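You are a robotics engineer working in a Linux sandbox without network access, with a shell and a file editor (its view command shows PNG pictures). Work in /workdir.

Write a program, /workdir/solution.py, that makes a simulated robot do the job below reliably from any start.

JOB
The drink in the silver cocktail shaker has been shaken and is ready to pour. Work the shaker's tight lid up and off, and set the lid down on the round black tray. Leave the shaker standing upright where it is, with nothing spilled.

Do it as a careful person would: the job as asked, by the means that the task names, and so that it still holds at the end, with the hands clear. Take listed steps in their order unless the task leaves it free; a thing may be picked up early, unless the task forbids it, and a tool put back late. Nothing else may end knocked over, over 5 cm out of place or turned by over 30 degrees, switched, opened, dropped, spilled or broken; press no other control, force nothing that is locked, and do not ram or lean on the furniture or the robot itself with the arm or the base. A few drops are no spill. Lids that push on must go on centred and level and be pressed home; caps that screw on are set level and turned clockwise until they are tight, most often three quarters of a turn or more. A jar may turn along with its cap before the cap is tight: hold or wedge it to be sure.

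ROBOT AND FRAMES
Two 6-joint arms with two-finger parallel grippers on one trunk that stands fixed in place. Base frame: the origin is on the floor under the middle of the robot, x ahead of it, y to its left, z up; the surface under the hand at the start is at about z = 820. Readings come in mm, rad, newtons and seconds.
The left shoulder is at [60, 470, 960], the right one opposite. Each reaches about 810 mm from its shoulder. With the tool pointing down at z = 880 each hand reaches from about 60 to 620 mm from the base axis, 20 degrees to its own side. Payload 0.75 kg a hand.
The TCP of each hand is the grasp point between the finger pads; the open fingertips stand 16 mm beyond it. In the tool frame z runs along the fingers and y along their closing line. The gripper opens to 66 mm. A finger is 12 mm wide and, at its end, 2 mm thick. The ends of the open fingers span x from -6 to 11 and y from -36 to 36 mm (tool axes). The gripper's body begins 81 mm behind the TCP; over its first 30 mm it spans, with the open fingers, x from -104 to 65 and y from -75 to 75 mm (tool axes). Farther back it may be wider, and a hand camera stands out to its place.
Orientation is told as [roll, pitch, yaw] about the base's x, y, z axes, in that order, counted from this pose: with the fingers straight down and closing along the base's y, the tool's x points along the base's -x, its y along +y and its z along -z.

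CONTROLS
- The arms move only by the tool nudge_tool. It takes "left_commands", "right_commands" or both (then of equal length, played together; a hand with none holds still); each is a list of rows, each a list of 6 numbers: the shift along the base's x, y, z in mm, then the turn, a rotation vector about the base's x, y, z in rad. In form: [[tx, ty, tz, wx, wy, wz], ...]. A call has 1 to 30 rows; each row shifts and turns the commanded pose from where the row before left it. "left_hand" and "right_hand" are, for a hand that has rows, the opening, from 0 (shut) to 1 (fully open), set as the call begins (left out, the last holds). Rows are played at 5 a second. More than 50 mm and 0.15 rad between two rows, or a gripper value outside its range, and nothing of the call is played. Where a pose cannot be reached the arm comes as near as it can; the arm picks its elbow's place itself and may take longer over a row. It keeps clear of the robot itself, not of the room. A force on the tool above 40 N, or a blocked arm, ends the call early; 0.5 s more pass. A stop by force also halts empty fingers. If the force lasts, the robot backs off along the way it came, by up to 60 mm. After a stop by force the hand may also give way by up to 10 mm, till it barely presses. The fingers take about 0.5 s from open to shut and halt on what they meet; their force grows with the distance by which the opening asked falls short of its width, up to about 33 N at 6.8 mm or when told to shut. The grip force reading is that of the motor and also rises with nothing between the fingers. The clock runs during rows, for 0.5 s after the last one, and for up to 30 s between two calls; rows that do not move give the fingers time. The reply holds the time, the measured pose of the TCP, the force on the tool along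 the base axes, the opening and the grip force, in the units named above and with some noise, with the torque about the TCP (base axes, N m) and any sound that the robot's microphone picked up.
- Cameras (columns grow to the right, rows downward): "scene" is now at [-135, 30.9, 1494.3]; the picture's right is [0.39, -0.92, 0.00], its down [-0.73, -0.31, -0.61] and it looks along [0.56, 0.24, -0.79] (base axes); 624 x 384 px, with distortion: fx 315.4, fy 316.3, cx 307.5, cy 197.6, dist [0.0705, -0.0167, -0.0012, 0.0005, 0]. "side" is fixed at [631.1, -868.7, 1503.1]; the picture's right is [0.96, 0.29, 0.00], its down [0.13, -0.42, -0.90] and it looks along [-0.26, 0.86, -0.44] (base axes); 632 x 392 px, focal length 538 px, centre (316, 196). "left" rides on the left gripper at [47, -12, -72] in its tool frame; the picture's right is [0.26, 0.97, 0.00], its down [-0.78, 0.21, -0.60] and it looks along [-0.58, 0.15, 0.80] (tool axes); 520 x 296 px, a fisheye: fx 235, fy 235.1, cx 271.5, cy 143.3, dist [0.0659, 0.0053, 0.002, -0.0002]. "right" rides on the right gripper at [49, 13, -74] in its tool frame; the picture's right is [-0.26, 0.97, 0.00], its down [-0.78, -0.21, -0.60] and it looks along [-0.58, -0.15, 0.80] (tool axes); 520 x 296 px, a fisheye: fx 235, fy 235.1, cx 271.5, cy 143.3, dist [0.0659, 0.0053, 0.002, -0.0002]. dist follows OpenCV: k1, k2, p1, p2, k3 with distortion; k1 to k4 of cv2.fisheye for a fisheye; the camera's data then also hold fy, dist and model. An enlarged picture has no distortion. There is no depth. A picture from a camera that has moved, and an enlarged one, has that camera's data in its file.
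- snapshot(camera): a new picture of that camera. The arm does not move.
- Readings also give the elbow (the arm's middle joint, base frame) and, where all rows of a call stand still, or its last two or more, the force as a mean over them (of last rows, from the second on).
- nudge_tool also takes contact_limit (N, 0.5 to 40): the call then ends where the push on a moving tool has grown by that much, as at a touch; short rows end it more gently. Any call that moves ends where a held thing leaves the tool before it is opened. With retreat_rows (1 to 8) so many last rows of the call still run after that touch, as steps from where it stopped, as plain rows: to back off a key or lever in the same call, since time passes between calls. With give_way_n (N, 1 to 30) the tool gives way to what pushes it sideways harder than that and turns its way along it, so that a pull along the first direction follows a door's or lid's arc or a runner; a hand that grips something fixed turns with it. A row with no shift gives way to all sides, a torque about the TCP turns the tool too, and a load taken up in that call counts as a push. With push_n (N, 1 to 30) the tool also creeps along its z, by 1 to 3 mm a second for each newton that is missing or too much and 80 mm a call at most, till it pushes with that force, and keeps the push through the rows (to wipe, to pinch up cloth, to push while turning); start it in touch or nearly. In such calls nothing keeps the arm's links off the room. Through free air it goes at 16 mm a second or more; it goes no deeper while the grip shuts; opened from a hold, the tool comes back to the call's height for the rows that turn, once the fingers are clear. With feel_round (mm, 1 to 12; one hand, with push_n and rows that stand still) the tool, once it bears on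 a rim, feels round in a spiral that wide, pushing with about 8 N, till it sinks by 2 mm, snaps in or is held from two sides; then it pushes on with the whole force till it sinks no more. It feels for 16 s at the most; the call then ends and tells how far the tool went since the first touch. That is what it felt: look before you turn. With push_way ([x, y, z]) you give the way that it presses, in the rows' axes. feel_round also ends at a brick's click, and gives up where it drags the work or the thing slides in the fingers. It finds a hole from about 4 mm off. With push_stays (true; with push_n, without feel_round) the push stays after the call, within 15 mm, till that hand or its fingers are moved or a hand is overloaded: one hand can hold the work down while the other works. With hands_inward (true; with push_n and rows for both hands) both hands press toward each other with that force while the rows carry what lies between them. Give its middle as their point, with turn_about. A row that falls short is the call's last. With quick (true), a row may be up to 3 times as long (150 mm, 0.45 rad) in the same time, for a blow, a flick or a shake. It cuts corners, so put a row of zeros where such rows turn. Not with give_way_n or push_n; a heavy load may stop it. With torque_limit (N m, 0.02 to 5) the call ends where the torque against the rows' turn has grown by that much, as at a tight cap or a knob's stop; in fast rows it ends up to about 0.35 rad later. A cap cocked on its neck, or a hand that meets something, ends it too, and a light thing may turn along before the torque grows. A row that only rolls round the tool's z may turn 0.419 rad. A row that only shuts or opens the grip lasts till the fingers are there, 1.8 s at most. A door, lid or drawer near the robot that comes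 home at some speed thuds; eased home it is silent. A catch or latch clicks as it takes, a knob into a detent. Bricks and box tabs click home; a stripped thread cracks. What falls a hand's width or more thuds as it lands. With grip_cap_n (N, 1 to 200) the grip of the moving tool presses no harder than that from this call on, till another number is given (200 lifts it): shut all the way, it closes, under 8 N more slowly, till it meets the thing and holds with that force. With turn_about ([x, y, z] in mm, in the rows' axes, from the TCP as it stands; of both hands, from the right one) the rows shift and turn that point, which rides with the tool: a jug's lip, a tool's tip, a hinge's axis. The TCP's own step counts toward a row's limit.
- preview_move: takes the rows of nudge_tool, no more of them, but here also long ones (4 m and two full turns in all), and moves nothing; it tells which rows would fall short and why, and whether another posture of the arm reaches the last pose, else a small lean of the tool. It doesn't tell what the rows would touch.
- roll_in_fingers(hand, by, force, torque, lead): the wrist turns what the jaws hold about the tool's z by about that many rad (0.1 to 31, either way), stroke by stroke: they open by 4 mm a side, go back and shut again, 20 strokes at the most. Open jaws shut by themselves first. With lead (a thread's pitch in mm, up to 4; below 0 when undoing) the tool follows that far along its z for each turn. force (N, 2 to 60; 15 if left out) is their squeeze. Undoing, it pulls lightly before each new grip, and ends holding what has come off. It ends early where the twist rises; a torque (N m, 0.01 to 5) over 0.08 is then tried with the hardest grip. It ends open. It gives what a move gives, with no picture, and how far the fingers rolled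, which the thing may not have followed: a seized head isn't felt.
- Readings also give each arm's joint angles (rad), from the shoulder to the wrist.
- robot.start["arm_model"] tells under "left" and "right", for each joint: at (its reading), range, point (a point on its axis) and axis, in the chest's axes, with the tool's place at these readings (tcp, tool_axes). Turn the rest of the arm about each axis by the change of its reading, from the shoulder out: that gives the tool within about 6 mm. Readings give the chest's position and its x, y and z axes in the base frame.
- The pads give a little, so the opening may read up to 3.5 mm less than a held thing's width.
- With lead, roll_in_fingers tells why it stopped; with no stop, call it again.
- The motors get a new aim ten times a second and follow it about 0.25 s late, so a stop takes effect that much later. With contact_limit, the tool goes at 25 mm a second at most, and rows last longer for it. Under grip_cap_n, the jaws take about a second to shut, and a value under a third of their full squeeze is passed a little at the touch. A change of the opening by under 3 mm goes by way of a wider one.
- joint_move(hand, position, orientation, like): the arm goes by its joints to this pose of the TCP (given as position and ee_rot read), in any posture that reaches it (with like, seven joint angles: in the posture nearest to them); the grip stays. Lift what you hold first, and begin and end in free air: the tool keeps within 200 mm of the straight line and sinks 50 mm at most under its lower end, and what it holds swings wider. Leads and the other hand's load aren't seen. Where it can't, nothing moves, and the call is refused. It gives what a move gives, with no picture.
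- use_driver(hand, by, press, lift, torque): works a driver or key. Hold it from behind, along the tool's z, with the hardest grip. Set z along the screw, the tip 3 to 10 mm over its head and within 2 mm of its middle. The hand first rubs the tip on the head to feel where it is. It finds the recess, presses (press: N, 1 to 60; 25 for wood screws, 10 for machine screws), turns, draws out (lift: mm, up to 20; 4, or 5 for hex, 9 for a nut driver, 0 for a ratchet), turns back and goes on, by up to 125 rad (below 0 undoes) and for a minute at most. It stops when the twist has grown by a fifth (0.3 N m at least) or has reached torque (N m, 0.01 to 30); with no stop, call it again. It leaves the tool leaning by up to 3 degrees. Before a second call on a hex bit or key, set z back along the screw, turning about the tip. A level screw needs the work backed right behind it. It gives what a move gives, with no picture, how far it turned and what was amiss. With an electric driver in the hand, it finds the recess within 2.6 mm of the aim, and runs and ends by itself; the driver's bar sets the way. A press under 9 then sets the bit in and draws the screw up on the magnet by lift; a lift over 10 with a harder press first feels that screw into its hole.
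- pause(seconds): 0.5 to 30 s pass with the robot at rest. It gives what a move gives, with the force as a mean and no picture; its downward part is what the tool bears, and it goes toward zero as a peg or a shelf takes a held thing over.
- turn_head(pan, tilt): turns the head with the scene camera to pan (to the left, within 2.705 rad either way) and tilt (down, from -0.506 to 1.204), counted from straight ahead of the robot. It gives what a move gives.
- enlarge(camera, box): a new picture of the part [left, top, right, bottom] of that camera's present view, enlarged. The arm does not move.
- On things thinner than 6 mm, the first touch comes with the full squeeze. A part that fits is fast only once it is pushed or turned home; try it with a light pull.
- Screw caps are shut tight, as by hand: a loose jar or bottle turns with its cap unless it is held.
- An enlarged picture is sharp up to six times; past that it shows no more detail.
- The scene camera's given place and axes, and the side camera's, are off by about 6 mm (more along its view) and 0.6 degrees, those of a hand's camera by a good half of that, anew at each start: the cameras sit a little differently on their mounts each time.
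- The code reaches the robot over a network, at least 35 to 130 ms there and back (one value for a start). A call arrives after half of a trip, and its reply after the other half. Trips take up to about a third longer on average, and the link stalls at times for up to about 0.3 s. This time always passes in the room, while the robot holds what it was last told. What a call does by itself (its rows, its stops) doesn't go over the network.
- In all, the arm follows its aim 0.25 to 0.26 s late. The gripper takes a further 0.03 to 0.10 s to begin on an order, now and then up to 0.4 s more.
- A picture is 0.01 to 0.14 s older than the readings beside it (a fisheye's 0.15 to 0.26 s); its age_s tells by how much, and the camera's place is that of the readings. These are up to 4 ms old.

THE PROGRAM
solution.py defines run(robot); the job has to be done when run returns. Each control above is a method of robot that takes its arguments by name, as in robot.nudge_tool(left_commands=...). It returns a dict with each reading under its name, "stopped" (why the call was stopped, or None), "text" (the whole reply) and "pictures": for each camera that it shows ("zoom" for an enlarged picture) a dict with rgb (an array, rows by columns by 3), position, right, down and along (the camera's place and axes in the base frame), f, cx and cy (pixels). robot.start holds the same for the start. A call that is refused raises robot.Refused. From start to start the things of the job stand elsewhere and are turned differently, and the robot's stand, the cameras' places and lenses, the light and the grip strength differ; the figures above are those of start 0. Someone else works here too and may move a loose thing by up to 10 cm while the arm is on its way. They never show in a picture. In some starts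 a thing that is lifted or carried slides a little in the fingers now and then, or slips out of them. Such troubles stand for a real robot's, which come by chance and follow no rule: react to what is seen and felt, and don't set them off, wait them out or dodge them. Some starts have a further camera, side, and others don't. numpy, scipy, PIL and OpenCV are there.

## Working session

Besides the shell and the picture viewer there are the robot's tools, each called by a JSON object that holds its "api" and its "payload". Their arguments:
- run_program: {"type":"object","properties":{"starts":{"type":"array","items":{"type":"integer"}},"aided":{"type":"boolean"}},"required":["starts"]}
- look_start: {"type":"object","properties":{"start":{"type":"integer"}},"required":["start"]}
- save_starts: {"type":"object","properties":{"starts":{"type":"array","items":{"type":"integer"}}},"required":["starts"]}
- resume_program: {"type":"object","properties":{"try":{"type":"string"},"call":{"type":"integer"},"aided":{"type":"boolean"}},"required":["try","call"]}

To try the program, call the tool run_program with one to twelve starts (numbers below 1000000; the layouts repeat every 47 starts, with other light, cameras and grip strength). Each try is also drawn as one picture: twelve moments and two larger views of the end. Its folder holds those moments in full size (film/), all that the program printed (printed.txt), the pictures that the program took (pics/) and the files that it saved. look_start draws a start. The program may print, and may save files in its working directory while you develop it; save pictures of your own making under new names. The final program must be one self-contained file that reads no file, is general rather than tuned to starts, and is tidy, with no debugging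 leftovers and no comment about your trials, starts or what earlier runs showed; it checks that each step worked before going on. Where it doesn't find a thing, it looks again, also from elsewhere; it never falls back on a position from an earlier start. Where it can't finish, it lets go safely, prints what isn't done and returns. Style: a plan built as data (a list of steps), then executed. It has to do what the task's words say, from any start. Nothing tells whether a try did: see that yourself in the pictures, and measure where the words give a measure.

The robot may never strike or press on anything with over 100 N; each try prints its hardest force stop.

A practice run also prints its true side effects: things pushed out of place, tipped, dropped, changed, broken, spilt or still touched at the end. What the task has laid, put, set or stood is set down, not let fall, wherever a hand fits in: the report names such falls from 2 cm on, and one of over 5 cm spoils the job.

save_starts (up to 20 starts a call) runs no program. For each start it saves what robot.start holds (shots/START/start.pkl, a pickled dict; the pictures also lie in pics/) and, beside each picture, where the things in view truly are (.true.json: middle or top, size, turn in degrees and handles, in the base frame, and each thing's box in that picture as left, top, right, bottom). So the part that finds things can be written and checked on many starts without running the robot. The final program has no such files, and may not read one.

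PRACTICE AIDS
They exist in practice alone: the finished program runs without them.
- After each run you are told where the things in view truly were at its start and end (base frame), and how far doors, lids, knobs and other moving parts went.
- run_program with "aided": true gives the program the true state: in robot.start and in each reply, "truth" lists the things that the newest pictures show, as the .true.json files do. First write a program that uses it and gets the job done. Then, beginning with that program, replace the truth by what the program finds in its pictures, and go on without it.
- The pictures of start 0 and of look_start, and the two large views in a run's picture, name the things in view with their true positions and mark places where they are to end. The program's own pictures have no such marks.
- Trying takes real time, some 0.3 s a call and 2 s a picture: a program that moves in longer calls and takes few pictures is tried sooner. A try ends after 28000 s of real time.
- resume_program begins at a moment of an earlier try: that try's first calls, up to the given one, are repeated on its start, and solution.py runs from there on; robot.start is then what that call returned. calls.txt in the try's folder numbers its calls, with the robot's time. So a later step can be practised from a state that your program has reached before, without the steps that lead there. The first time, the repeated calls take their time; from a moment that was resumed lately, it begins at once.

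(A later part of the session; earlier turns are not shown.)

View /workdir/pics/m_scene.png

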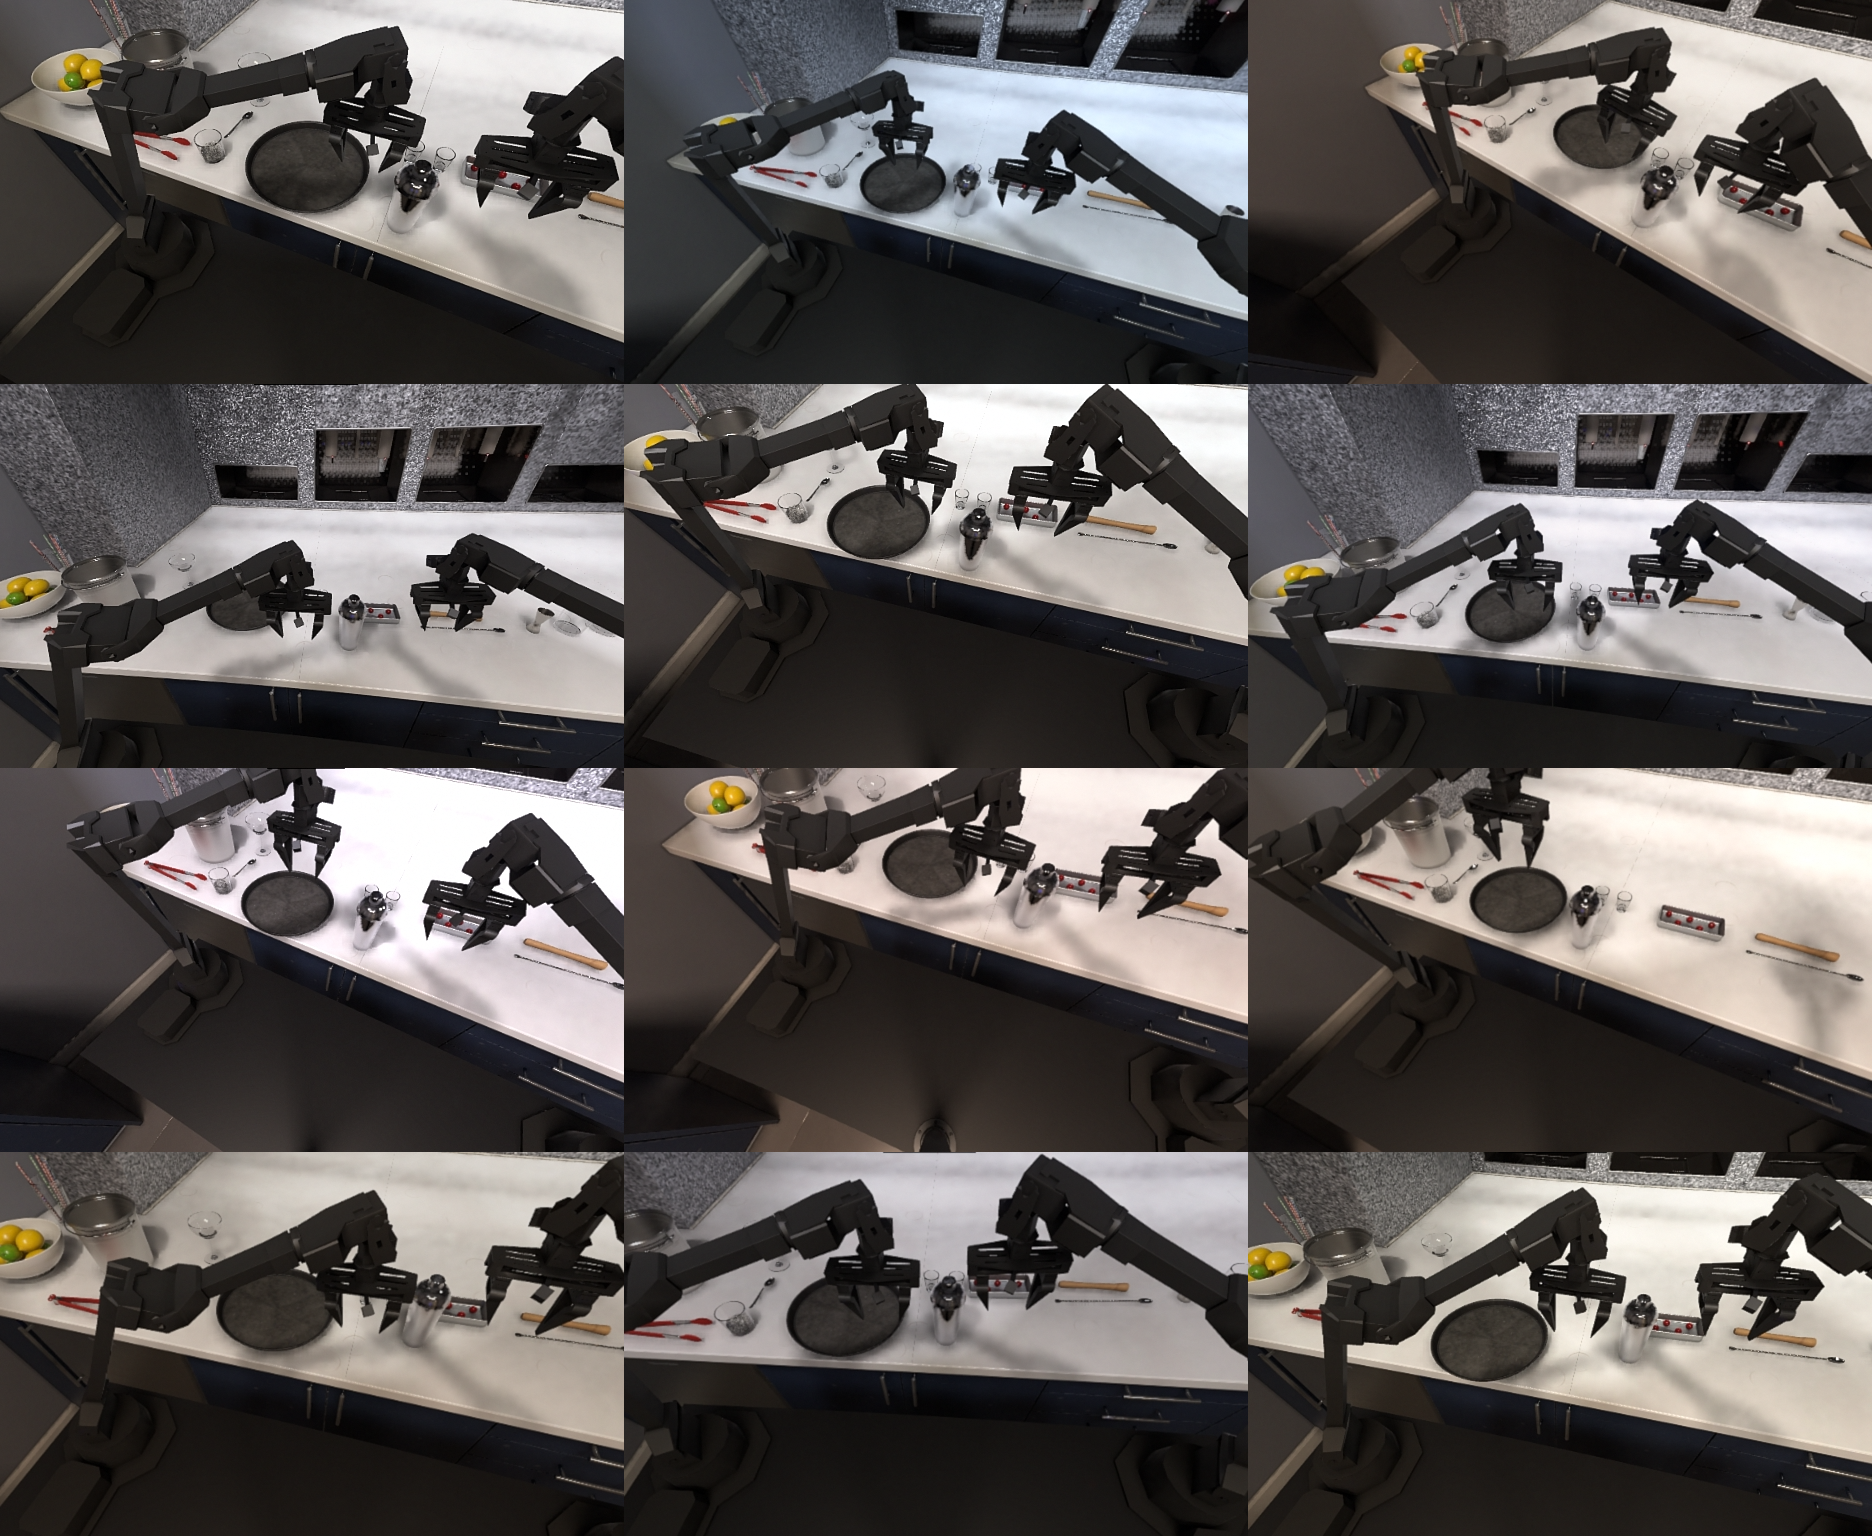

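View /workdir/pics/m_side.png

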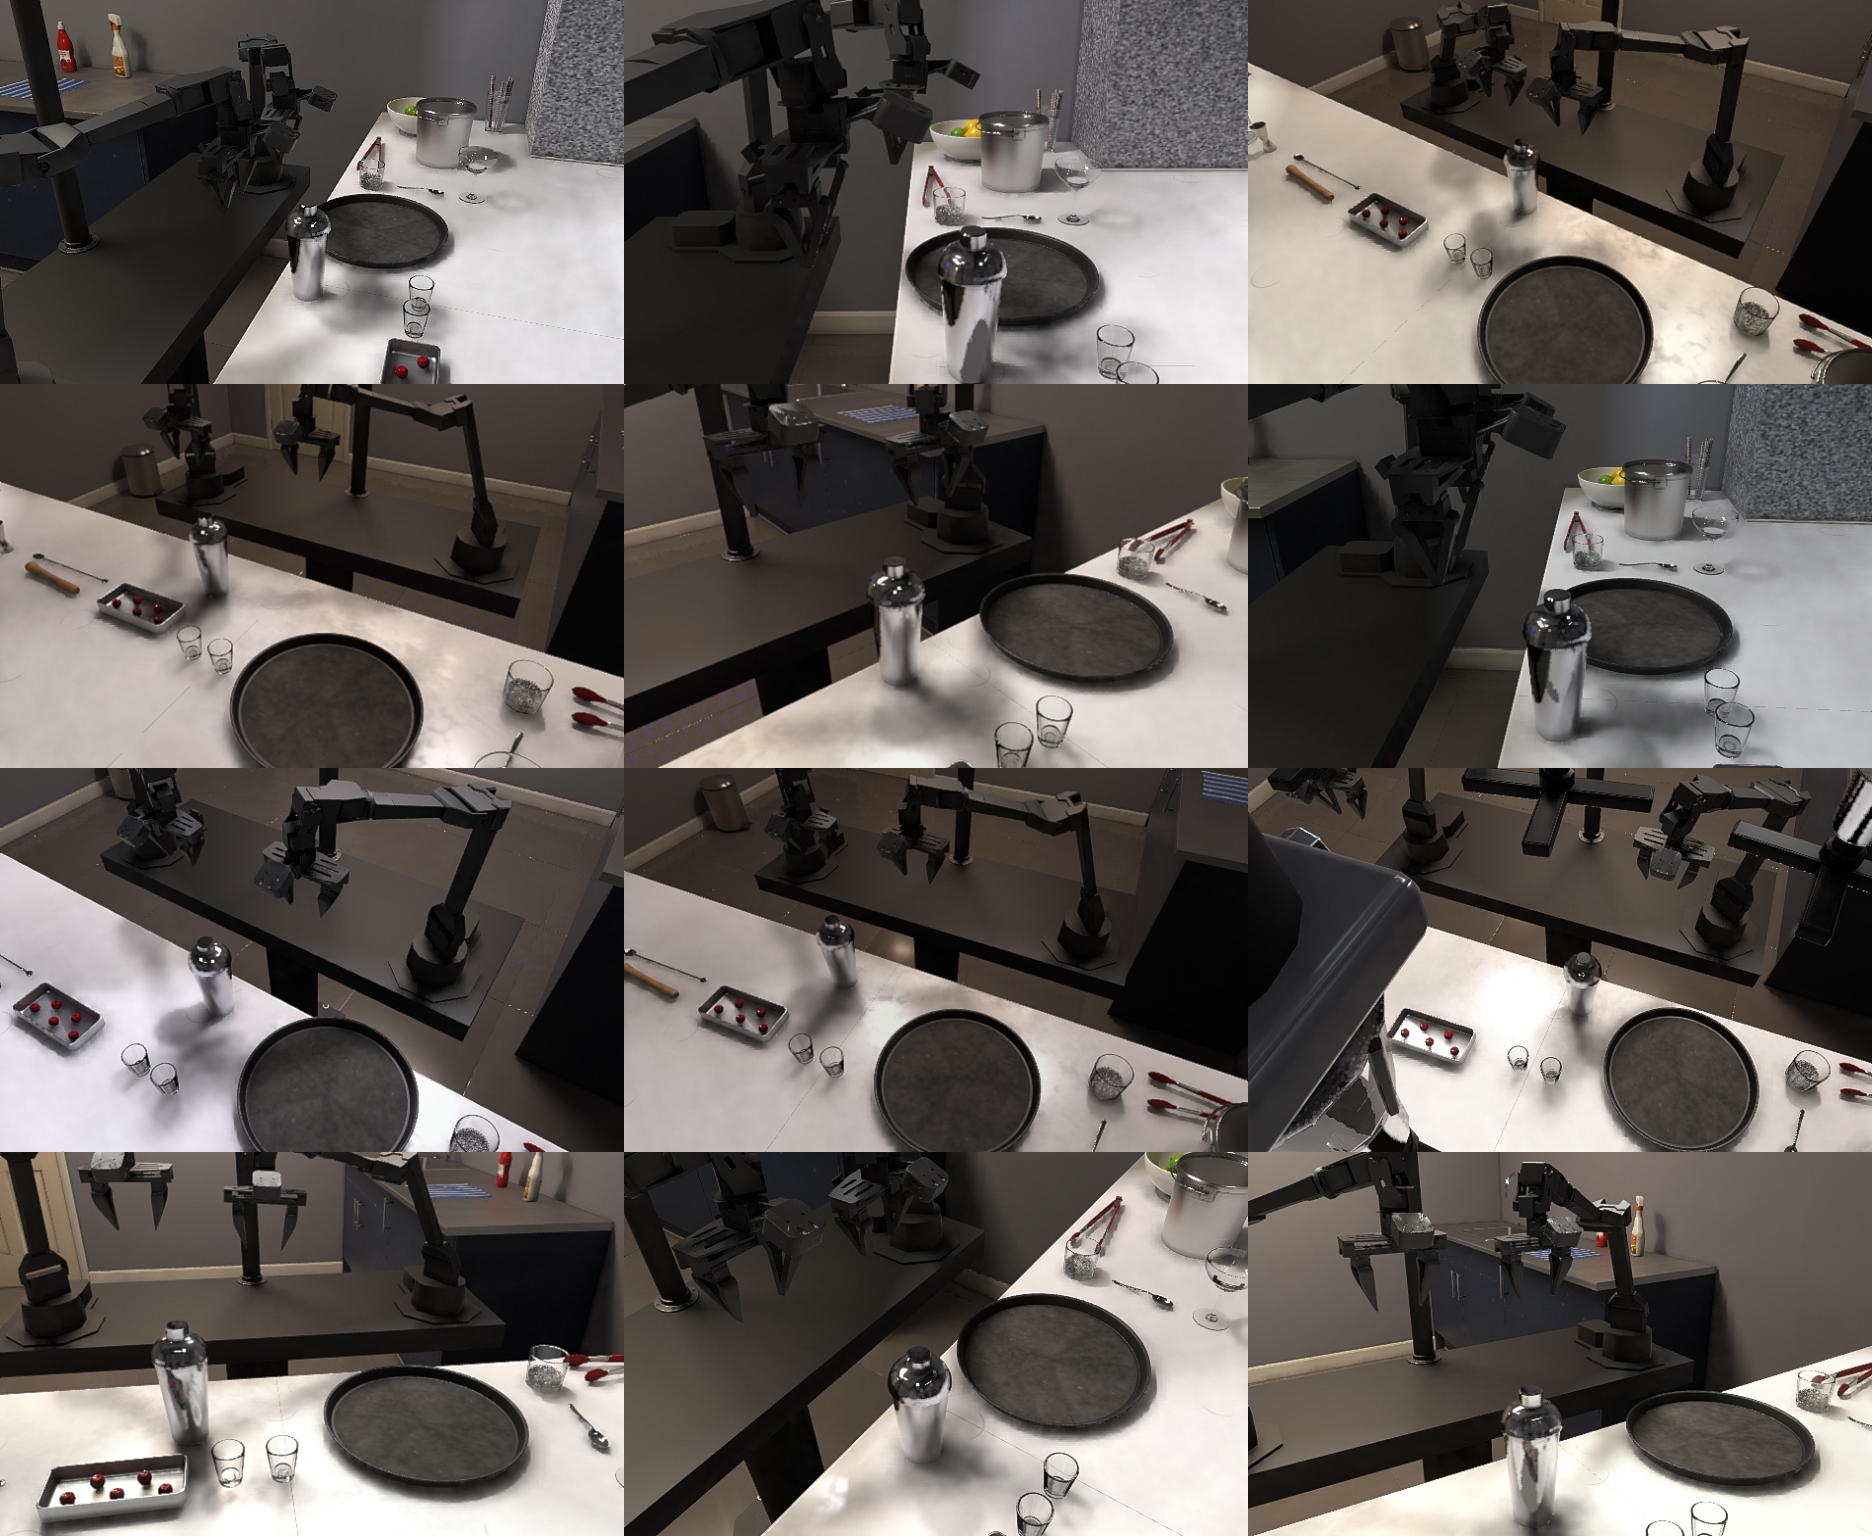

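```bash
cd /workdir; cat > solution.py <<'E'
import numpy as np, pickle, cv2
def proj(c,p):
    d=np.array(p,float)-c['position']
    x,y,z=d@c['right'],d@c['down'],d@c['along']
    return c['cx']+c['f']*x/z,c['cy']+c['f']*y/z,c['f']/z
def run(robot):
    T={t['name']:t for t in robot.start['truth']} if isinstance(robot.start['truth'],list) else robot.start['truth']
    print(robot.start['truth'])
    p=np.array(T['cocktail shaker']['centre']); p[2]=926
    out=[]
    for cam in ['scene','side']:
        c=robot.start['pictures'][cam]
        u,v,s=proj(c,p)
        h=125*s
        r=robot.enlarge(camera=cam,box=[int(u-h),int(v-h),int(u+h),int(v+h)])
        print(r['text']); print({k:(v if k!='rgb' else v.shape) for k,v in r['pictures']['zoom'].items()})
        out.append(r)
    pickle.dump(out,open('z.pkl','wb'))
E
```

```text
(no output)
```

{"api": "run_program", "payload": {"starts": [9,11], "aided": true}}

```text
start 9: the program ran to its end; ended at 0 s after 2 calls; force stops 0; side effects: none; picture: runs/003_start9/film.png
truly, at the start (base frame, mm): cocktail shaker middle [512.0, -126.0, 903.0], turned 106.0 degrees; round tray middle [532.0, 278.0, 832.0], turned 176.0 degrees; shaker lid middle [512.0, -126.0, 1005.0], turned 106.0 degrees; shot glass middle [635.0, 23.0, 850.0], turned -90.0 degrees; shot glass middle [635.0, -57.0, 850.0], turned -90.0 degrees
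truly, at the end (base frame, mm): cocktail shaker middle [512.0, -126.0, 903.0], turned 106.0 degrees; round tray middle [532.0, 278.0, 832.0], turned 176.0 degrees; shaker lid middle [512.0, -126.0, 1005.0], turned 106.0 degrees; shot glass middle [635.0, 23.0, 850.0], turned -90.0 degrees; shot glass middle [635.0, -57.0, 850.0], turned -90.0 degrees
[{'name': 'cocktail shaker', 'centre': [512.0, -126.0, 903.0], 'size': [83.0, 81.0, 165.0], 'yaw': 106.0, 'tilt': 0, 'foot_top_z': [820.0, 985.0]}, {'name': 'round tray', 'centre': [532.0, 278.0, 832.0], 'size': [350.0, 350.0, 24.0], 'yaw': 176.0, 'tilt': 0, 'foot_top_z': [820.0, 844.0]}, {'name': 'shaker lid', 'centre': [512.0, -126.0, 1005.0], 'size': [90.0, 90.0, 57.0], 'yaw': 106.0, 'tilt': 0, 'foot_top_z': [976.0, 1033.0]}, {'name': 'shot glass', 'centre': [635.0, 23.0, 850.0], 'size': [50.0, 49.0, 60.0], 'yaw': -90.0, 'tilt': 0, 'foot_top_z': [820.0, 880.0]}, {'name': 'shot glass', 'centre': [635.0, -57.0, 850.0], 'size': [50.0, 49.0, 60.0], 'yaw': -90.0, 'tilt': 0, 'foot_top_z': [820.0, 880.0]}]
3.94 times; it has an f, cx and cy of its own
{'position': array([-129.3,   19.4, 1496.8]), 'right': array([ 0.2419, -0.9703,  0.    ]), 'down': array([-0.7503, -0.1871, -0.6341]), 'along': array([ 0.6152,  0.1534, -0.7733]), 'f': 1263.8, 'cx': -138.5, 'cy': 333.4, 'age_s': 0.032, 'rgb': (382, 624, 3)}
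2.51 times; it has an f, cx and cy of its own
{'position': array([1263.3,  -14.5, 1375.5]), 'right': array([0.1225, 0.9925, 0.    ]), 'down': array([ 0.4556, -0.0563, -0.8884]), 'along': array([-0.8817,  0.1089, -0.4591]), 'f': 1337.6, 'cx': 633.9, 'cy': 98.0, 'age_s': 0.044, 'rgb': (392, 632, 3)}

start 11: the program crashed; ended at 0 s after 2 calls; force stops 0; side effects: none; picture: runs/003_start11/film.png
truly, at the start (base frame, mm): cocktail shaker middle [506.0, -62.0, 903.0], turned -68.0 degrees; round tray middle [482.0, 357.0, 832.0], turned -167.0 degrees; shaker lid middle [506.0, -62.0, 1005.0], turned -68.0 degrees; cocktail cherry middle [629.0, -202.0, 833.0], turned 60.0 degrees; cocktail cherry middle [629.0, -134.0, 833.0], turned -40.0 degrees
truly, at the end (base frame, mm): cocktail shaker middle [506.0, -62.0, 903.0], turned -68.0 degrees; round tray middle [482.0, 357.0, 832.0], turned -167.0 degrees; shaker lid middle [506.0, -62.0, 1005.0], turned -68.0 degrees; cocktail cherry middle [629.0, -202.0, 833.0], turned 60.0 degrees; cocktail cherry middle [629.0, -134.0, 833.0], turned -40.0 degrees
[{'name': 'cocktail shaker', 'centre': [506.0, -62.0, 903.0], 'size': [83.0, 81.0, 165.0], 'yaw': -68.0, 'tilt': 0, 'foot_top_z': [820.0, 985.0]}, {'name': 'round tray', 'centre': [482.0, 357.0, 832.0], 'size': [350.0, 350.0, 24.0], 'yaw': -167.0, 'tilt': 0, 'foot_top_z': [820.0, 844.0]}, {'name': 'shaker lid', 'centre': [506.0, -62.0, 1005.0], 'size': [90.0, 90.0, 57.0], 'yaw': -68.0, 'tilt': 0, 'foot_top_z': [976.0, 1033.0]}, {'name': 'cocktail cherry', 'centre': [629.0, -202.0, 833.0], 'size': [21.0, 20.0, 19.0], 'yaw': 60.0, 'tilt': 0, 'foot_top_z': [824.0, 843.0]}, {'name': 'cocktail cherry', 'centre': [629.0, -134.0, 833.0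], 'size': [21.0, 20.0, 19.0], 'yaw': -40.0, 'tilt': 0, 'foot_top_z': [824.0, 843.0]}]
4.28 times; it has an f, cx and cy of its own
{'position': array([-125.6,   18.7, 1501.7]), 'right': array([ 0.2233, -0.9747,  0.    ]), 'down': array([-0.7152, -0.1639, -0.6794]), 'along': array([ 0.6622,  0.1517, -0.7338]), 'f': 1282.5, 'cx': -22.2, 'cy': 265.4, 'age_s': 0.102, 'rgb': (382, 624, 3)}
Traceback (most recent call last):
  File "solution.py", line 15, in run
    r=robot.enlarge(camera=cam,box=[int(u-h),int(v-h),int(u+h),int(v+h)])
Refused: 396 is not a number from 0 to 392
```

```bash
cd /workdir; ls -R runs | head -60; cat runs/003_start9/calls.txt
```

```text
runs:
003_start11
003_start9

runs/003_start11:
calls.txt
film
film.png
pics
printed.txt
solution.py

runs/003_start11/film:
00_0s.png
01_0s.png
02_0s.png
03_0s.png
04_0s.png
05_0s.png
06_0s.png
07_0s.png
08_0s.png
09_0s.png
10_0s.png
11_0s.png

runs/003_start11/pics:
000_left.json
000_left.png
000_right.json
000_right.png
000_scene.json
000_scene.png
000_side.json
000_side.png
001_zoom.json
001_zoom.png

runs/003_start9:
calls.txt
film
film.png
pics
printed.txt
solution.py
z.pkl

runs/003_start9/film:
00_0s.png
01_0s.png
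02_0s.png
03_0s.png
04_0s.png
05_0s.png
06_0s.png
07_0s.png
08_0s.png
09_0s.png
10_0s.png
11_0s.png
1 0.1 s enlarge
2 0.2 s enlarge
```

```bash
cd /workdir; python3 -c "
import cv2,numpy as np
a=[cv2.imread(f'runs/003_start9/pics/00{i}_zoom.png')[:382,150:480] for i in (1,2)]
cv2.imwrite('pics/z.png',cv2.resize(np.hstack(a),None,fx=2.5,fy=2.5,interpolation=cv2.INTER_CUBIC))"
```

```text
(no output)
```

View /workdir/pics/z.png

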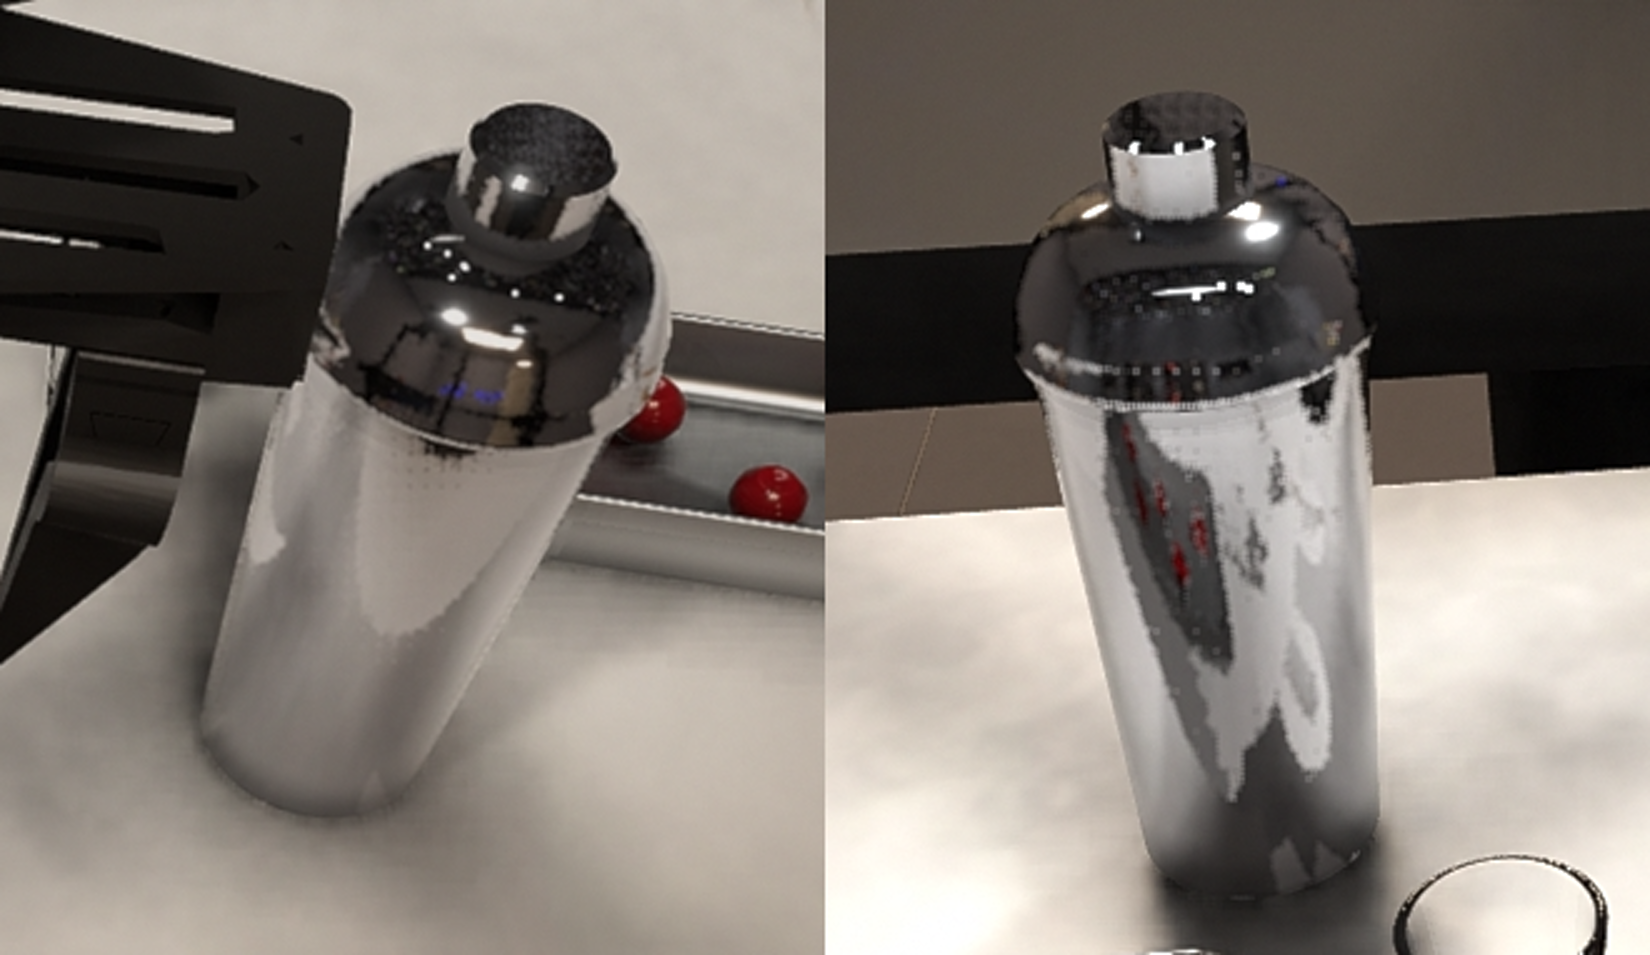

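```bash
cd /workdir; cat > kin.py <<'E'
import numpy as np, pickle
from scipy.spatial.transform import Rotation as Rot
from scipy.optimize import least_squares
M=pickle.load(open('/workdir/shots/0/start.pkl','rb'))['arm_model']
def fk(h,q,M=M):
    m=M[h]; R=np.eye(3); t=np.zeros(3); pts=[]
    for i in range(7):
        a=np.array(m['axis'][i]); p=np.array(m['point'][i])
        pts.append(R@p+t+[0,0,960])
        if np.linalg.norm(a)<.5: continue
        Ri=Rot.from_rotvec(a/np.linalg.norm(a)*(q[i]-m['at'][i])).as_matrix()
        t=R@(p-Ri@p)+t; R=R@Ri
    return R@np.array(m['tcp'])+t+[0,0,960], R@np.array(m['tool_axes']).T, pts
def tool(yaw,pitch):
    z=np.array([np.cos(yaw)*np.cos(pitch),np.sin(yaw)*np.cos(pitch),-np.sin(pitch)])
    y=np.array([-np.sin(yaw),np.cos(yaw),0])
    return np.c_[np.cross(y,z),y,z]
def ik(h,p,R,q0=None):
    lo,hi=np.array(M[h]['range']).T; idx=[0,1,3,4,5,6]
    q=np.array(q0 if q0 is not None else [0.9,0,0,1.5,0,0.3,0.],float)
    def f(x):
        q[idx]=x; P,Rr,_=fk(h,q)
        return np.r_[P-p,200*Rot.from_matrix(Rr@R.T).as_rotvec()]
    r=least_squares(f,q[idx],bounds=(lo[idx],hi[idx])); f(r.x)
    return q.copy(),np.linalg.norm(r.fun)
if __name__=='__main__':
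    np.set_printoptions(precision=2,suppress=True)
    for s in [(331,-48),(358,-3),(589,47),(512,-126),(420,189),(409,-111),(356,82)]:
        for h,sy,z,ps in [('left',470,1023,(20,30,45)),('right',-470,855,(10,20,30))]:
            yaw=np.arctan2(s[1]-sy,s[0]-60)
            for pit in ps:
                q,e=ik(h,np.r_[s,z],tool(yaw,np.radians(pit)))
                print(s,h,pit,round(np.degrees(yaw)),q,round(e,1),fk(h,q)[2][5])
E
python3 kin.py
cat > prof.py <<'E'
import cv2,json,numpy as np
for i in (1,2):
    c=json.load(open(f'runs/003_start9/pics/00{i}_zoom.json')); print(c)
E
python3 prof.py
```

```text
(331, -48) left 20 -62 [ 1.09  0.26  0.    1.81 -0.   -0.15  0.  ] 0.0 [ 243.97  118.34 1091.44]
(331, -48) left 30 -62 [ 1.09  0.26  0.    1.7   0.    0.14 -0.  ] 0.0 [ 250.8   105.28 1122.99]
(331, -48) left 45 -62 [ 1.09  0.32  0.    1.46  0.    0.58 -0.  ] 0.0 [ 265.53   77.13 1164.36]
(331, -48) right 10 57 [ 1.    0.59  0.    2.25 -0.   -1.1  -0.  ] 0.0 [ 224.62 -213.53  889.74]
(331, -48) right 20 57 [ 1.    0.48  0.    2.24 -0.   -0.8  -0.  ] 0.0 [ 229.49 -205.94  923.38]
(331, -48) right 30 57 [ 1.    0.41  0.    2.19 -0.   -0.5  -0.  ] 0.0 [ 237.45 -193.55  954.94]
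(358, -3) left 20 -58 [ 1.01  0.18  0.    1.92 -0.   -0.18  0.  ] 0.0 [ 257.93  155.84 1091.44]
(358, -3) left 30 -58 [ 1.01  0.18  0.    1.81  0.    0.11 -0.  ] 0.0 [ 265.78  143.37 1122.99]
(358, -3) left 45 -58 [ 1.01  0.23  0.    1.59  0.    0.54 -0.  ] 0.0 [ 282.72  116.48 1164.36]
(358, -3) right 10 57 [ 1.    0.66  0.    2.05 -0.   -0.96 -0.  ] 0.0 [ 252.1  -168.84  889.74]
(358, -3) right 20 57 [ 1.    0.57  0.    2.03 -0.   -0.68 -0.  ] 0.0 [ 256.95 -161.23  923.38]
(358, -3) right 30 57 [ 1.    0.51  0.    1.98 -0.   -0.39 -0.  ] 0.0 [ 264.87 -148.82  954.94]
(589, 47) left 20 -39 [ 0.67  0.54  0.    1.36  0.    0.03 -0.01] 0.0 [ 442.38  164.24 1091.44]
(589, 47) left 30 -39 [ 0.67  0.56  0.    1.21  0.    0.33 -0.  ] 0.0 [ 453.88  155.04 1122.99]
(589, 47) left 45 -39 [ 0.67  0.69  0.    0.85  0.    0.82 -0.  ] 0.0 [ 478.7   135.19 1164.36]
(589, 47) right 10 44 [ 0.77  1.07  0.    1.08 -0.   -0.4  -0.  ] 0.0 [448.23 -90.48 889.74]
(589, 47) right 20 44 [ 0.77  1.03  0.    1.04 -0.   -0.14 -0.  ] 0.0 [454.68 -84.18 923.38]
(589, 47) right 30 44 [ 0.77  1.03  0.    0.92  0.    0.15 -0.  ] 0.0 [465.21 -73.89 954.94]
(512, -126) left 20 -53 [ 0.92  0.83  0.    0.83  0.    0.26 -0.  ] 0.0 [ 398.56   23.58 1091.44]
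(512, -126) left 30 -53 [ 0.92  0.94  0.    0.53  0.    0.63 -0.  ] 0.0 [ 407.46   11.84 1122.99]
(512, -126) left 45 -53 [ 0.92  1.06  0.    0.2   0.    1.01 -0.  ] 25.9 [ 408.43   10.55 1145.97]
(512, -126) right 10 37 [ 0.65  0.68  0.    1.99 -0.   -0.92 -0.  ] 0.0 [ 355.38 -245.11  889.74]
(512, -126) right 20 37 [ 0.65  0.59  0.    1.97 -0.   -0.65 -0.  ] 0.0 [ 362.56 -239.65  923.38]
(512, -126) right 30 37 [ 0.65  0.54  0.    1.92 -0.   -0.36 -0.  ] 0.0 [ 374.28 -230.73  954.94]
(420, 189) left 20 -38 [ 0.66 -0.12  0.    2.3  -0.   -0.27  0.  ] 0.0 [ 272.01  304.51 1091.44]
(420, 189) left 30 -38 [ 0.66 -0.13  0.    2.2   0.01  0.03 -0.01] 0.0 [ 283.63  295.44 1123.  ]
(420, 189) left 45 -38 [ 0.66 -0.09  0.    2.    0.    0.45 -0.  ] 0.0 [ 308.67  275.89 1164.36]
(420, 189) right 10 61 [ 1.07  1.11  0.    0.99 -0.   -0.35 -0.  ] 0.0 [325.61  16.35 889.74]
(420, 189) right 20 61 [ 1.07  1.07  0.    0.94 -0.   -0.09 -0.  ] 0.0 [329.93  24.27 923.38]
(420, 189) right 30 61 [ 1.07  1.08  0.    0.81  0.    0.21 -0.  ] 0.0 [336.99  37.19 954.94]
(409, -111) left 20 -59 [ 1.03  0.54  0.    1.35  0.    0.03 -0.01] 0.0 [ 312.33   49.93 1091.44]
(409, -111) left 30 -59 [ 1.03  0.56  0.    1.2   0.    0.33 -0.  ] 0.0 [ 319.92   37.3  1122.99]
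(409, -111) left 45 -59 [ 1.03  0.69  0.    0.85  0.    0.82 -0.  ] 0.0 [ 336.28   10.06 1164.36]
(409, -111) right 10 46 [ 0.8   0.59  0.    2.26 -0.   -1.1  -0.  ] 0.0 [ 271.79 -252.04  889.74]
(409, -111) right 20 46 [ 0.8   0.48  0.    2.24 -0.   -0.81 -0.  ] 0.0 [ 278.08 -245.57  923.38]
(409, -111) right 30 46 [ 0.8   0.41  0.    2.19 -0.   -0.51 -0.  ] 0.0 [ 288.35 -235.01  954.94]
(356, 82) left 20 -53 [ 0.92 -0.02  0.    2.19 -0.   -0.25  0.  ] 0.0 [ 242.13  231.26 1091.44]
(356, 82) left 30 -53 [ 0.92 -0.03  0.    2.09  0.    0.04 -0.01] 0.0 [ 251.07  219.54 1122.99]
(356, 82) left 45 -53 [ 0.92  0.01  0.    1.88  0.    0.46 -0.  ] 0.0 [ 270.34  194.28 1164.36]
(356, 82) right 10 62 [ 1.08  0.78  0.    1.73 -0.   -0.77 -0.  ] 0.0 [262.95 -91.38 889.74]
(356, 82) right 20 62 [ 1.08  0.71  0.    1.71 -0.   -0.5  -0.  ] 0.0 [267.22 -83.43 923.38]
(356, 82) right 30 62 [ 1.08  0.67  0.    1.65 -0.   -0.22 -0.  ] 0.0 [274.18 -70.45 954.94]
{'position': [-129.3, 19.4, 1496.8], 'right': [0.2419, -0.9703, 0.0], 'down': [-0.7503, -0.1871, -0.6341], 'along': [0.6152, 0.1534, -0.7733], 'f': 1263.8, 'cx': -138.5, 'cy': 333.4, 'age_s': 0.032}
{'position': [1263.3, -14.5, 1375.5], 'right': [0.1225, 0.9925, 0.0], 'down': [0.4556, -0.0563, -0.8884], 'along': [-0.8817, 0.1089, -0.4591], 'f': 1337.6, 'cx': 633.9, 'cy': 98.0, 'age_s': 0.044}
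```

```bash
cd /workdir; cat > base.py <<'E'
import numpy as np, pickle, cv2, time
from scipy.spatial.transform import Rotation as Rot
np.set_printoptions(precision=1,suppress=True,linewidth=170)
R0=np.diag([-1.,1,-1])
SH={'left':np.array([60.,470]),'right':np.array([60.,-470])}
def tool(yaw,pitch):
    z=np.array([np.cos(yaw)*np.cos(pitch),np.sin(yaw)*np.cos(pitch),-np.sin(pitch)])
    y=np.array([-np.sin(yaw),np.cos(yaw),0])
    return np.c_[np.cross(y,z),y,z]
def pose(r,h):
    return np.array(r[h+'_position'],float),Rot.from_euler('xyz',r[h+'_ee_rot']).as_matrix()@R0
def rv(R): return Rot.from_matrix(R).as_rotvec()
class B:
    def __init__(s,robot):
        s.robot=robot; s.r=robot.start; s.cmd={h:pose(s.r,h) for h in SH}; s.log=[]; s.T={}; s.tr(s.r)
    def tr(s,r):
        for t in r.get('truth',[]) or []: s.T[t['name']]=t
    def note(s,r,tag=''):
        s.tr(r)
        if 'left_position' in r: s.r=r
        s.log.append((tag,r))
        o=f"[{len(s.log)}] {tag} t={r.get('time_s')} stop={r.get('stopped')}"
        if 'left_position' in r:
            for h in SH:
                p,R=pose(r,h)
                o+=f"\n    {h[0]} p{p} dp{p-s.cmd[h][0]} dR{np.degrees(rv(R@s.cmd[h][1].T))} F{np.array(r[h+'_force'])} M{r[h+'_moment']} w{r[h+'_width']} g{r[h+'_grasp_force']}"
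        for t in r.get('truth',[]) or []:
            if 'shaker' in t['name']: o+=f"\n    {t['name']} {t['centre']} yaw {t['yaw']} tilt {t['tilt']}"
        for l in r['text'].split('\n'):
            if not l.startswith(('left_','right_','time_s','chest','head')): o+='\n    # '+l
        print(o); return r
    def go(s,tag='',step=35,ang=.12,hold=1,**kw):
        tg={h:kw.pop(h) for h in SH if h in kw}
        d={h:np.r_[p-s.cmd[h][0],rv(R@s.cmd[h][1].T)] for h,(p,R) in tg.items()}
        n=max(1,*[int(np.ceil(max(np.linalg.norm(v[:3])/step,np.linalg.norm(v[3:])/ang))) for v in d.values()])
        for h in tg:
            kw[h+'_commands']=[list(map(float,d[h]/n))]*n+[[0.]*6]*hold; s.cmd[h]=tg[h]
        return s.note(s.robot.nudge_tool(**kw),tag)
    def snap(s,c): return s.note(s.robot.snapshot(camera=c),'snap '+c)
    def zoom(s,cam,p,half,c=None):
        c=c or s.robot.start['pictures'][cam]
        d=np.array(p,float)-c['position']; x,y,z=d@c['right'],d@c['down'],d@c['along']
        u,v,h=c['cx']+c['f']*x/z,c['cy']+c['f']*y/z,half*c['f']/z
        H,W=c['rgb'].shape[:2]
        return s.note(s.robot.enlarge(camera=cam,box=[int(max(0,u-h)),int(max(0,v-h)),int(min(W,u+h)),int(min(H,v+h))]),'zoom '+cam)
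    def save(s): pickle.dump(s.log,open('log.pkl','wb'))
E
cat > e1.py <<'E'
def run(robot):
    b=B(robot); S=np.array(b.T['cocktail shaker']['centre'][:2])
    yaw={h:np.arctan2(*(S-SH[h])[::-1]) for h in SH}
    u={h:np.array([np.cos(yaw[h]),np.sin(yaw[h]),0]) for h in SH}
    RL=tool(yaw['left'],np.radians(25)); RR=tool(yaw['right'],np.radians(15))
    K=np.r_[S,1024]; G=np.r_[S,865]
    t0=time.time()
    b.go('up',left=(np.r_[S,1130]-150*u['left'],RL),right=(np.r_[S,1100]-150*u['right'],RR))
    print(time.time()-t0, list(b.r['pictures']))
    b.go('still',left=b.cmd['left'],right=b.cmd['right'])
    b.go('still',left=b.cmd['left'],right=b.cmd['right'])
    b.go('down',left=(K-100*RL[:,2],RL),right=(G-110*RR[:,2],RR))
    b.go('still',left=b.cmd['left'],right=b.cmd['right'])
    b.go('in',left=(K-60*RL[:,2],RL),right=(G-70*RR[:,2],RR))
    b.zoom('scene',np.r_[S,930],200)
    b.zoom('side',np.r_[S,930],200)
    b.save()
E
cat base.py e1.py > solution.py
```

```text
(no output)
```

{"api": "run_program", "payload": {"starts": [9], "aided": true}}

```text
start 9: the program ran to its end; ended at 9 s after 8 calls; force stops 0; side effects: none; picture: runs/004_start9/film.png
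truly, at the start (base frame, mm): cocktail shaker middle [512.0, -126.0, 903.0], turned 106.0 degrees; round tray middle [532.0, 278.0, 832.0], turned 176.0 degrees; shaker lid middle [512.0, -126.0, 1005.0], turned 106.0 degrees; shot glass middle [635.0, 23.0, 850.0], turned -90.0 degrees; shot glass middle [635.0, -57.0, 850.0], turned -90.0 degrees
truly, at the end (base frame, mm): cocktail shaker middle [512.0, -126.0, 903.0], turned 106.0 degrees; round tray middle [532.0, 278.0, 832.0], turned 176.0 degrees; shaker lid middle [512.0, -126.0, 1005.0], turned 106.0 degrees; cocktail cherry middle [629.0, -184.0, 833.0], turned -40.0 degrees; cocktail cherry middle [629.0, -252.0, 833.0], turned 60.0 degrees; garnish dish middle [645.0, -220.0, 835.0], turned -88.0 degrees; cocktail cherry middle [661.0, -218.0, 833.0], turned 10.0 degrees; cocktail cherry middle [661.0, -150.0, 833.0], turned -90.0 degrees; shot glass middle [635.0, -57.0, 850.0], turned -90.0 degrees; cocktail cherry middle [661.0, -286.0, 833.0], turned 110.0 degrees; shot glass middle [635.0, 23.0, 850.0], turned -90.0 degrees
 p[ 386.6 -216.8 1102.3] dp[-6.   0.   2.3] dR[-1.4  4.5 -1.2] F[1.9 4.3 3.7] M[-0.18, 0.19, -0.3] w66.1 g0.2
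    cocktail shaker [512.0, -126.0, 903.0] yaw 106.0 tilt 0
    shaker lid [512.0, -126.0, 1005.0] yaw 106.0 tilt 0
    # left joints allow a turn about the tool's z of: [2.967, -3.142]
    # right joints allow a turn about the tool's z of: [2.443, -4.363]
[4] down t=6.7 stop=None
    l p[ 424.2  -11.2 1121.4] dp[-33.   42.6  55.1] dR[ 0.2  1.  -1.3] F[-7.3  9.5 -1.2] M[0.32, 0.34, -0.04] w66.1 g0.0
    r p[ 386.6 -216.8 1102.7] dp[-40.8 -26.5 209.2] dR[-1.5  4.2 -0.9] F[-1.6  3.3  4.9] M[-0.23, 0.2, -0.32] w66.1 g0.1
    cocktail shaker [512.0, -126.0, 903.0] yaw 106.0 tilt 0
    shaker lid [512.0, -126.0, 1005.0] yaw 106.0 tilt 0
    # right hand out of reach, approached as far as the arm can: row 1 (row 1: the arm can't take that pose from this posture; short by 25.0 mm and 0.0 rad)
    # left joints allow a turn about the tool's z of: [2.967, -3.142]
    # right joints allow a turn about the tool's z of: [2.443, -4.538]
[5] still t=7.7 stop=None
    l p[ 424.3  -11.3 1121.5] dp[-32.9  42.5  55.2] dR[ 0.2  1.  -1.2] F[-7.6  7.4 -1.8] M[0.37, 0.19, -0.05] w66.1 g0.0
    r p[ 386.6 -216.9 1102.4] dp[-40.8 -26.6 208.9] dR[-1.5  4.2 -0.8] F[-0.3  3.3  4. ] M[-0.18, 0.17, -0.28] w66.1 g0.0
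    cocktail shaker [512.0, -126.0, 903.0] yaw 106.0 tilt 0
    shaker lid [512.0, -126.0, 1005.0] yaw 106.0 tilt 0
    # left joints allow a turn about the tool's z of: [2.967, -3.142]
    # right joints allow a turn about the tool's z of: [2.443, -4.538]
[6] in t=9.2 stop=None
    l p[ 445.9  -40.7 1104.5] dp[-33.2  42.   55.1] dR[ 0.1  0.9 -1.2] F[-11.9  13.4  -5.8] M[-0.06, -0.15, 0.04] w66.1 g0.0
    r p[ 414.5 -195.7 1087.5] dp[-43.7 -28.8 204.4] dR[-2.3  5.8 -0.2] F[-9.2 -5.9  0.2] M[-0.16, 0.11, -0.34] w66.1 g0.0
    cocktail shaker [512.0, -126.0, 903.0] yaw 106.0 tilt 0
    shaker lid [512.0, -126.0, 1005.0] yaw 106.0 tilt 0
    # left joints allow a turn about the tool's z of: [2.967, -3.142]
    # right joints allow a turn about the tool's z of: [0.698, -5.934]
[7] zoom scene t=None stop=None
    cocktail shaker [512.0, -126.0, 903.0] yaw 106.0 tilt 0
    shaker lid [512.0, -126.0, 1005.0] yaw 106.0 tilt 0
    # 2.44 times; it has an f, cx and cy of its own
[8] zoom side t=None stop=None
    cocktail shaker [512.0, -126.0, 903.0] yaw 106.0 tilt 0
    shaker lid [512.0, -126.0, 1005.0] yaw 106.0 tilt 0
    # 1.57 times; it has an f, cx and cy of its own
```

```bash
cd /workdir; head -30 runs/004_start9/printed.txt; ls runs/004_start9/pics; python3 -c "
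import pickle
L=pickle.load(open('runs/004_start9/log.pkl','rb'))
for t,r in L[:6]: print(t,r['left_joint angles'],r['right_joint angles'],list(r['pictures']))
print(L[0][1]['text'])"
```

```text
[1] up t=3.8 stop=None
    l p[ 423.2   -9.6 1118.1] dp[  1.8  -3.1 -11.9] dR[ 1.   1.7 -1.3] F[  8.7 -14.5   4.6] M[0.38, 0.21, -0.03] w66.1 g0.1
    r p[ 386.5 -216.7 1102.7] dp[-6.1  0.1  2.7] dR[-1.6  4.6 -1.5] F[2.3 5.8 5. ] M[-0.29, 0.18, -0.34] w66.1 g0.0
    cocktail shaker [512.0, -126.0, 903.0] yaw 106.0 tilt 0
    shaker lid [512.0, -126.0, 1005.0] yaw 106.0 tilt 0
    # right hand out of reach, approached as far as the arm can: row 13 (row 13: the arm can't take that pose from this posture; short by 6.0 mm and 0.087 rad)
    # left joints allow a turn about the tool's z of: [2.967, -3.142]
    # right joints allow a turn about the tool's z of: [2.443, -4.363]
2.708486795425415 []
[2] still t=4.8 stop=None
    l p[ 423.2   -9.5 1118. ] dp[  1.8  -3.  -12. ] dR[ 1.   1.7 -1.2] F[  8.9 -12.4   3.9] M[0.39, 0.21, -0.05] w66.1 g0.1
    r p[ 386.3 -216.7 1102.3] dp[-6.3  0.1  2.3] dR[-1.4  4.5 -1.2] F[2.7 5.3 2.4] M[-0.25, 0.18, -0.34] w66.1 g0.0
    cocktail shaker [512.0, -126.0, 903.0] yaw 106.0 tilt 0
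    shaker lid [512.0, -126.0, 1005.0] yaw 106.0 tilt 0
    # left joints allow a turn about the tool's z of: [2.967, -3.142]
    # right joints allow a turn about the tool's z of: [2.443, -4.363]
[3] still t=5.8 stop=None
    l p[ 423.2   -9.3 1118. ] dp[  1.8  -2.8 -12. ] dR[ 1.   1.7 -1.2] F[  7.3 -12.3   3.6] M[0.36, 0.21, -0.02] w66.1 g0.0
    r p[ 386.6 -216.8 1102.3] dp[-6.   0.   2.3] dR[-1.4  4.5 -1.2] F[1.9 4.3 3.7] M[-0.18, 0.19, -0.3] w66.1 g0.2
    cocktail shaker [512.0, -126.0, 903.0] yaw 106.0 tilt 0
    shaker lid [512.0, -126.0, 1005.0] yaw 106.0 tilt 0
    # left joints allow a turn about the tool's z of: [2.967, -3.142]
    # right joints allow a turn about the tool's z of: [2.443, -4.363]
[4] down t=6.7 stop=None
    l p[ 424.2  -11.2 1121.4] dp[-33.   42.6  55.1] dR[ 0.2  1.  -1.3] F[-7.3  9.5 -1.2] M[0.32, 0.34, -0.04] w66.1 g0.0
    r p[ 386.6 -216.8 1102.7] dp[-40.8 -26.5 209.2] dR[-1.5  4.2 -0.9] F[-1.6  3.3  4.9] M[-0.23, 0.2, -0.32] w66.1 g0.1
    cocktail shaker [512.0, -126.0, 903.0] yaw 106.0 tilt 0
    shaker lid [512.0, -126.0, 1005.0] yaw 106.0 tilt 0
    # right hand out of reach, approached as far as the arm can: row 1 (row 1: the arm can't take that pose from this posture; short by 25.0 mm and 0.0 rad)
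    # left joints allow a turn about the tool's z of: [2.967, -3.142]
000_left.json
000_left.png
000_right.json
000_right.png
000_scene.json
000_scene.png
000_side.json
000_side.png
008_zoom.json
008_zoom.png
009_zoom.json
009_zoom.png
up [0.911, 0.225, 0.0, 1.449, 0.099, 0.368, -0.096] [0.681, -0.396, 0.0, 2.272, -0.852, 0.059, 0.892] []
still [0.911, 0.225, 0.0, 1.449, 0.099, 0.367, -0.098] [0.677, -0.396, 0.0, 2.276, -0.846, 0.049, 0.887] []
still [0.911, 0.225, 0.0, 1.45, 0.099, 0.367, -0.098] [0.677, -0.396, 0.0, 2.276, -0.846, 0.049, 0.887] []
down [0.911, 0.225, 0.0, 1.449, 0.101, 0.349, -0.099] [0.674, -0.396, 0.0, 2.278, -0.857, 0.04, 0.89] []
still [0.911, 0.225, 0.0, 1.449, 0.101, 0.349, -0.099] [0.674, -0.396, 0.0, 2.278, -0.857, 0.04, 0.89] []
in [0.913, 0.36, 0.0, 1.309, 0.096, 0.353, -0.093] [0.66, -0.258, 0.0, 2.19, -0.969, 0.005, 1.0] []
time_s: 3.8
left_position: [423.2, -9.6, 1118.1]
left_ee_rot: [-0.03, -1.103, -0.918]
left_force: [8.7, -14.5, 4.6]
left_moment: [0.38, 0.21, -0.03]
left_width: 66.1
left_grasp_force: 0.1
left_joint angles: [0.911, 0.225, 0.0, 1.449, 0.099, 0.368, -0.096]
left_elbow: [134.5, 374.1, 1236.8]
right_position: [386.5, -216.7, 1102.7]
right_ee_rot: [0.073, -1.227, 0.555]
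right_force: [2.3, 5.8, 5.0]
right_moment: [-0.29, 0.18, -0.34]
right_width: 66.1
right_grasp_force: 0.0
right_joint angles: [0.681, -0.396, 0.0, 2.272, -0.852, 0.059, 0.892]
right_elbow: [12.3, -507.4, 1262.8]
right hand out of reach, approached as far as the arm can: row 13 (row 13: the arm can't take that pose from this posture; short by 6.0 mm and 0.087 rad)
left joints allow a turn about the tool's z of: [2.967, -3.142]
right joints allow a turn about the tool's z of: [2.443, -4.363]
chest position: [0.1, 0.0, 959.8]
chest axes: [[1.0, 0.0, 0.0], [0.0, 1.0, 0.0], [0.0, 0.0, 1.0]]
head pan, tilt: [0.244, 0.883]
```

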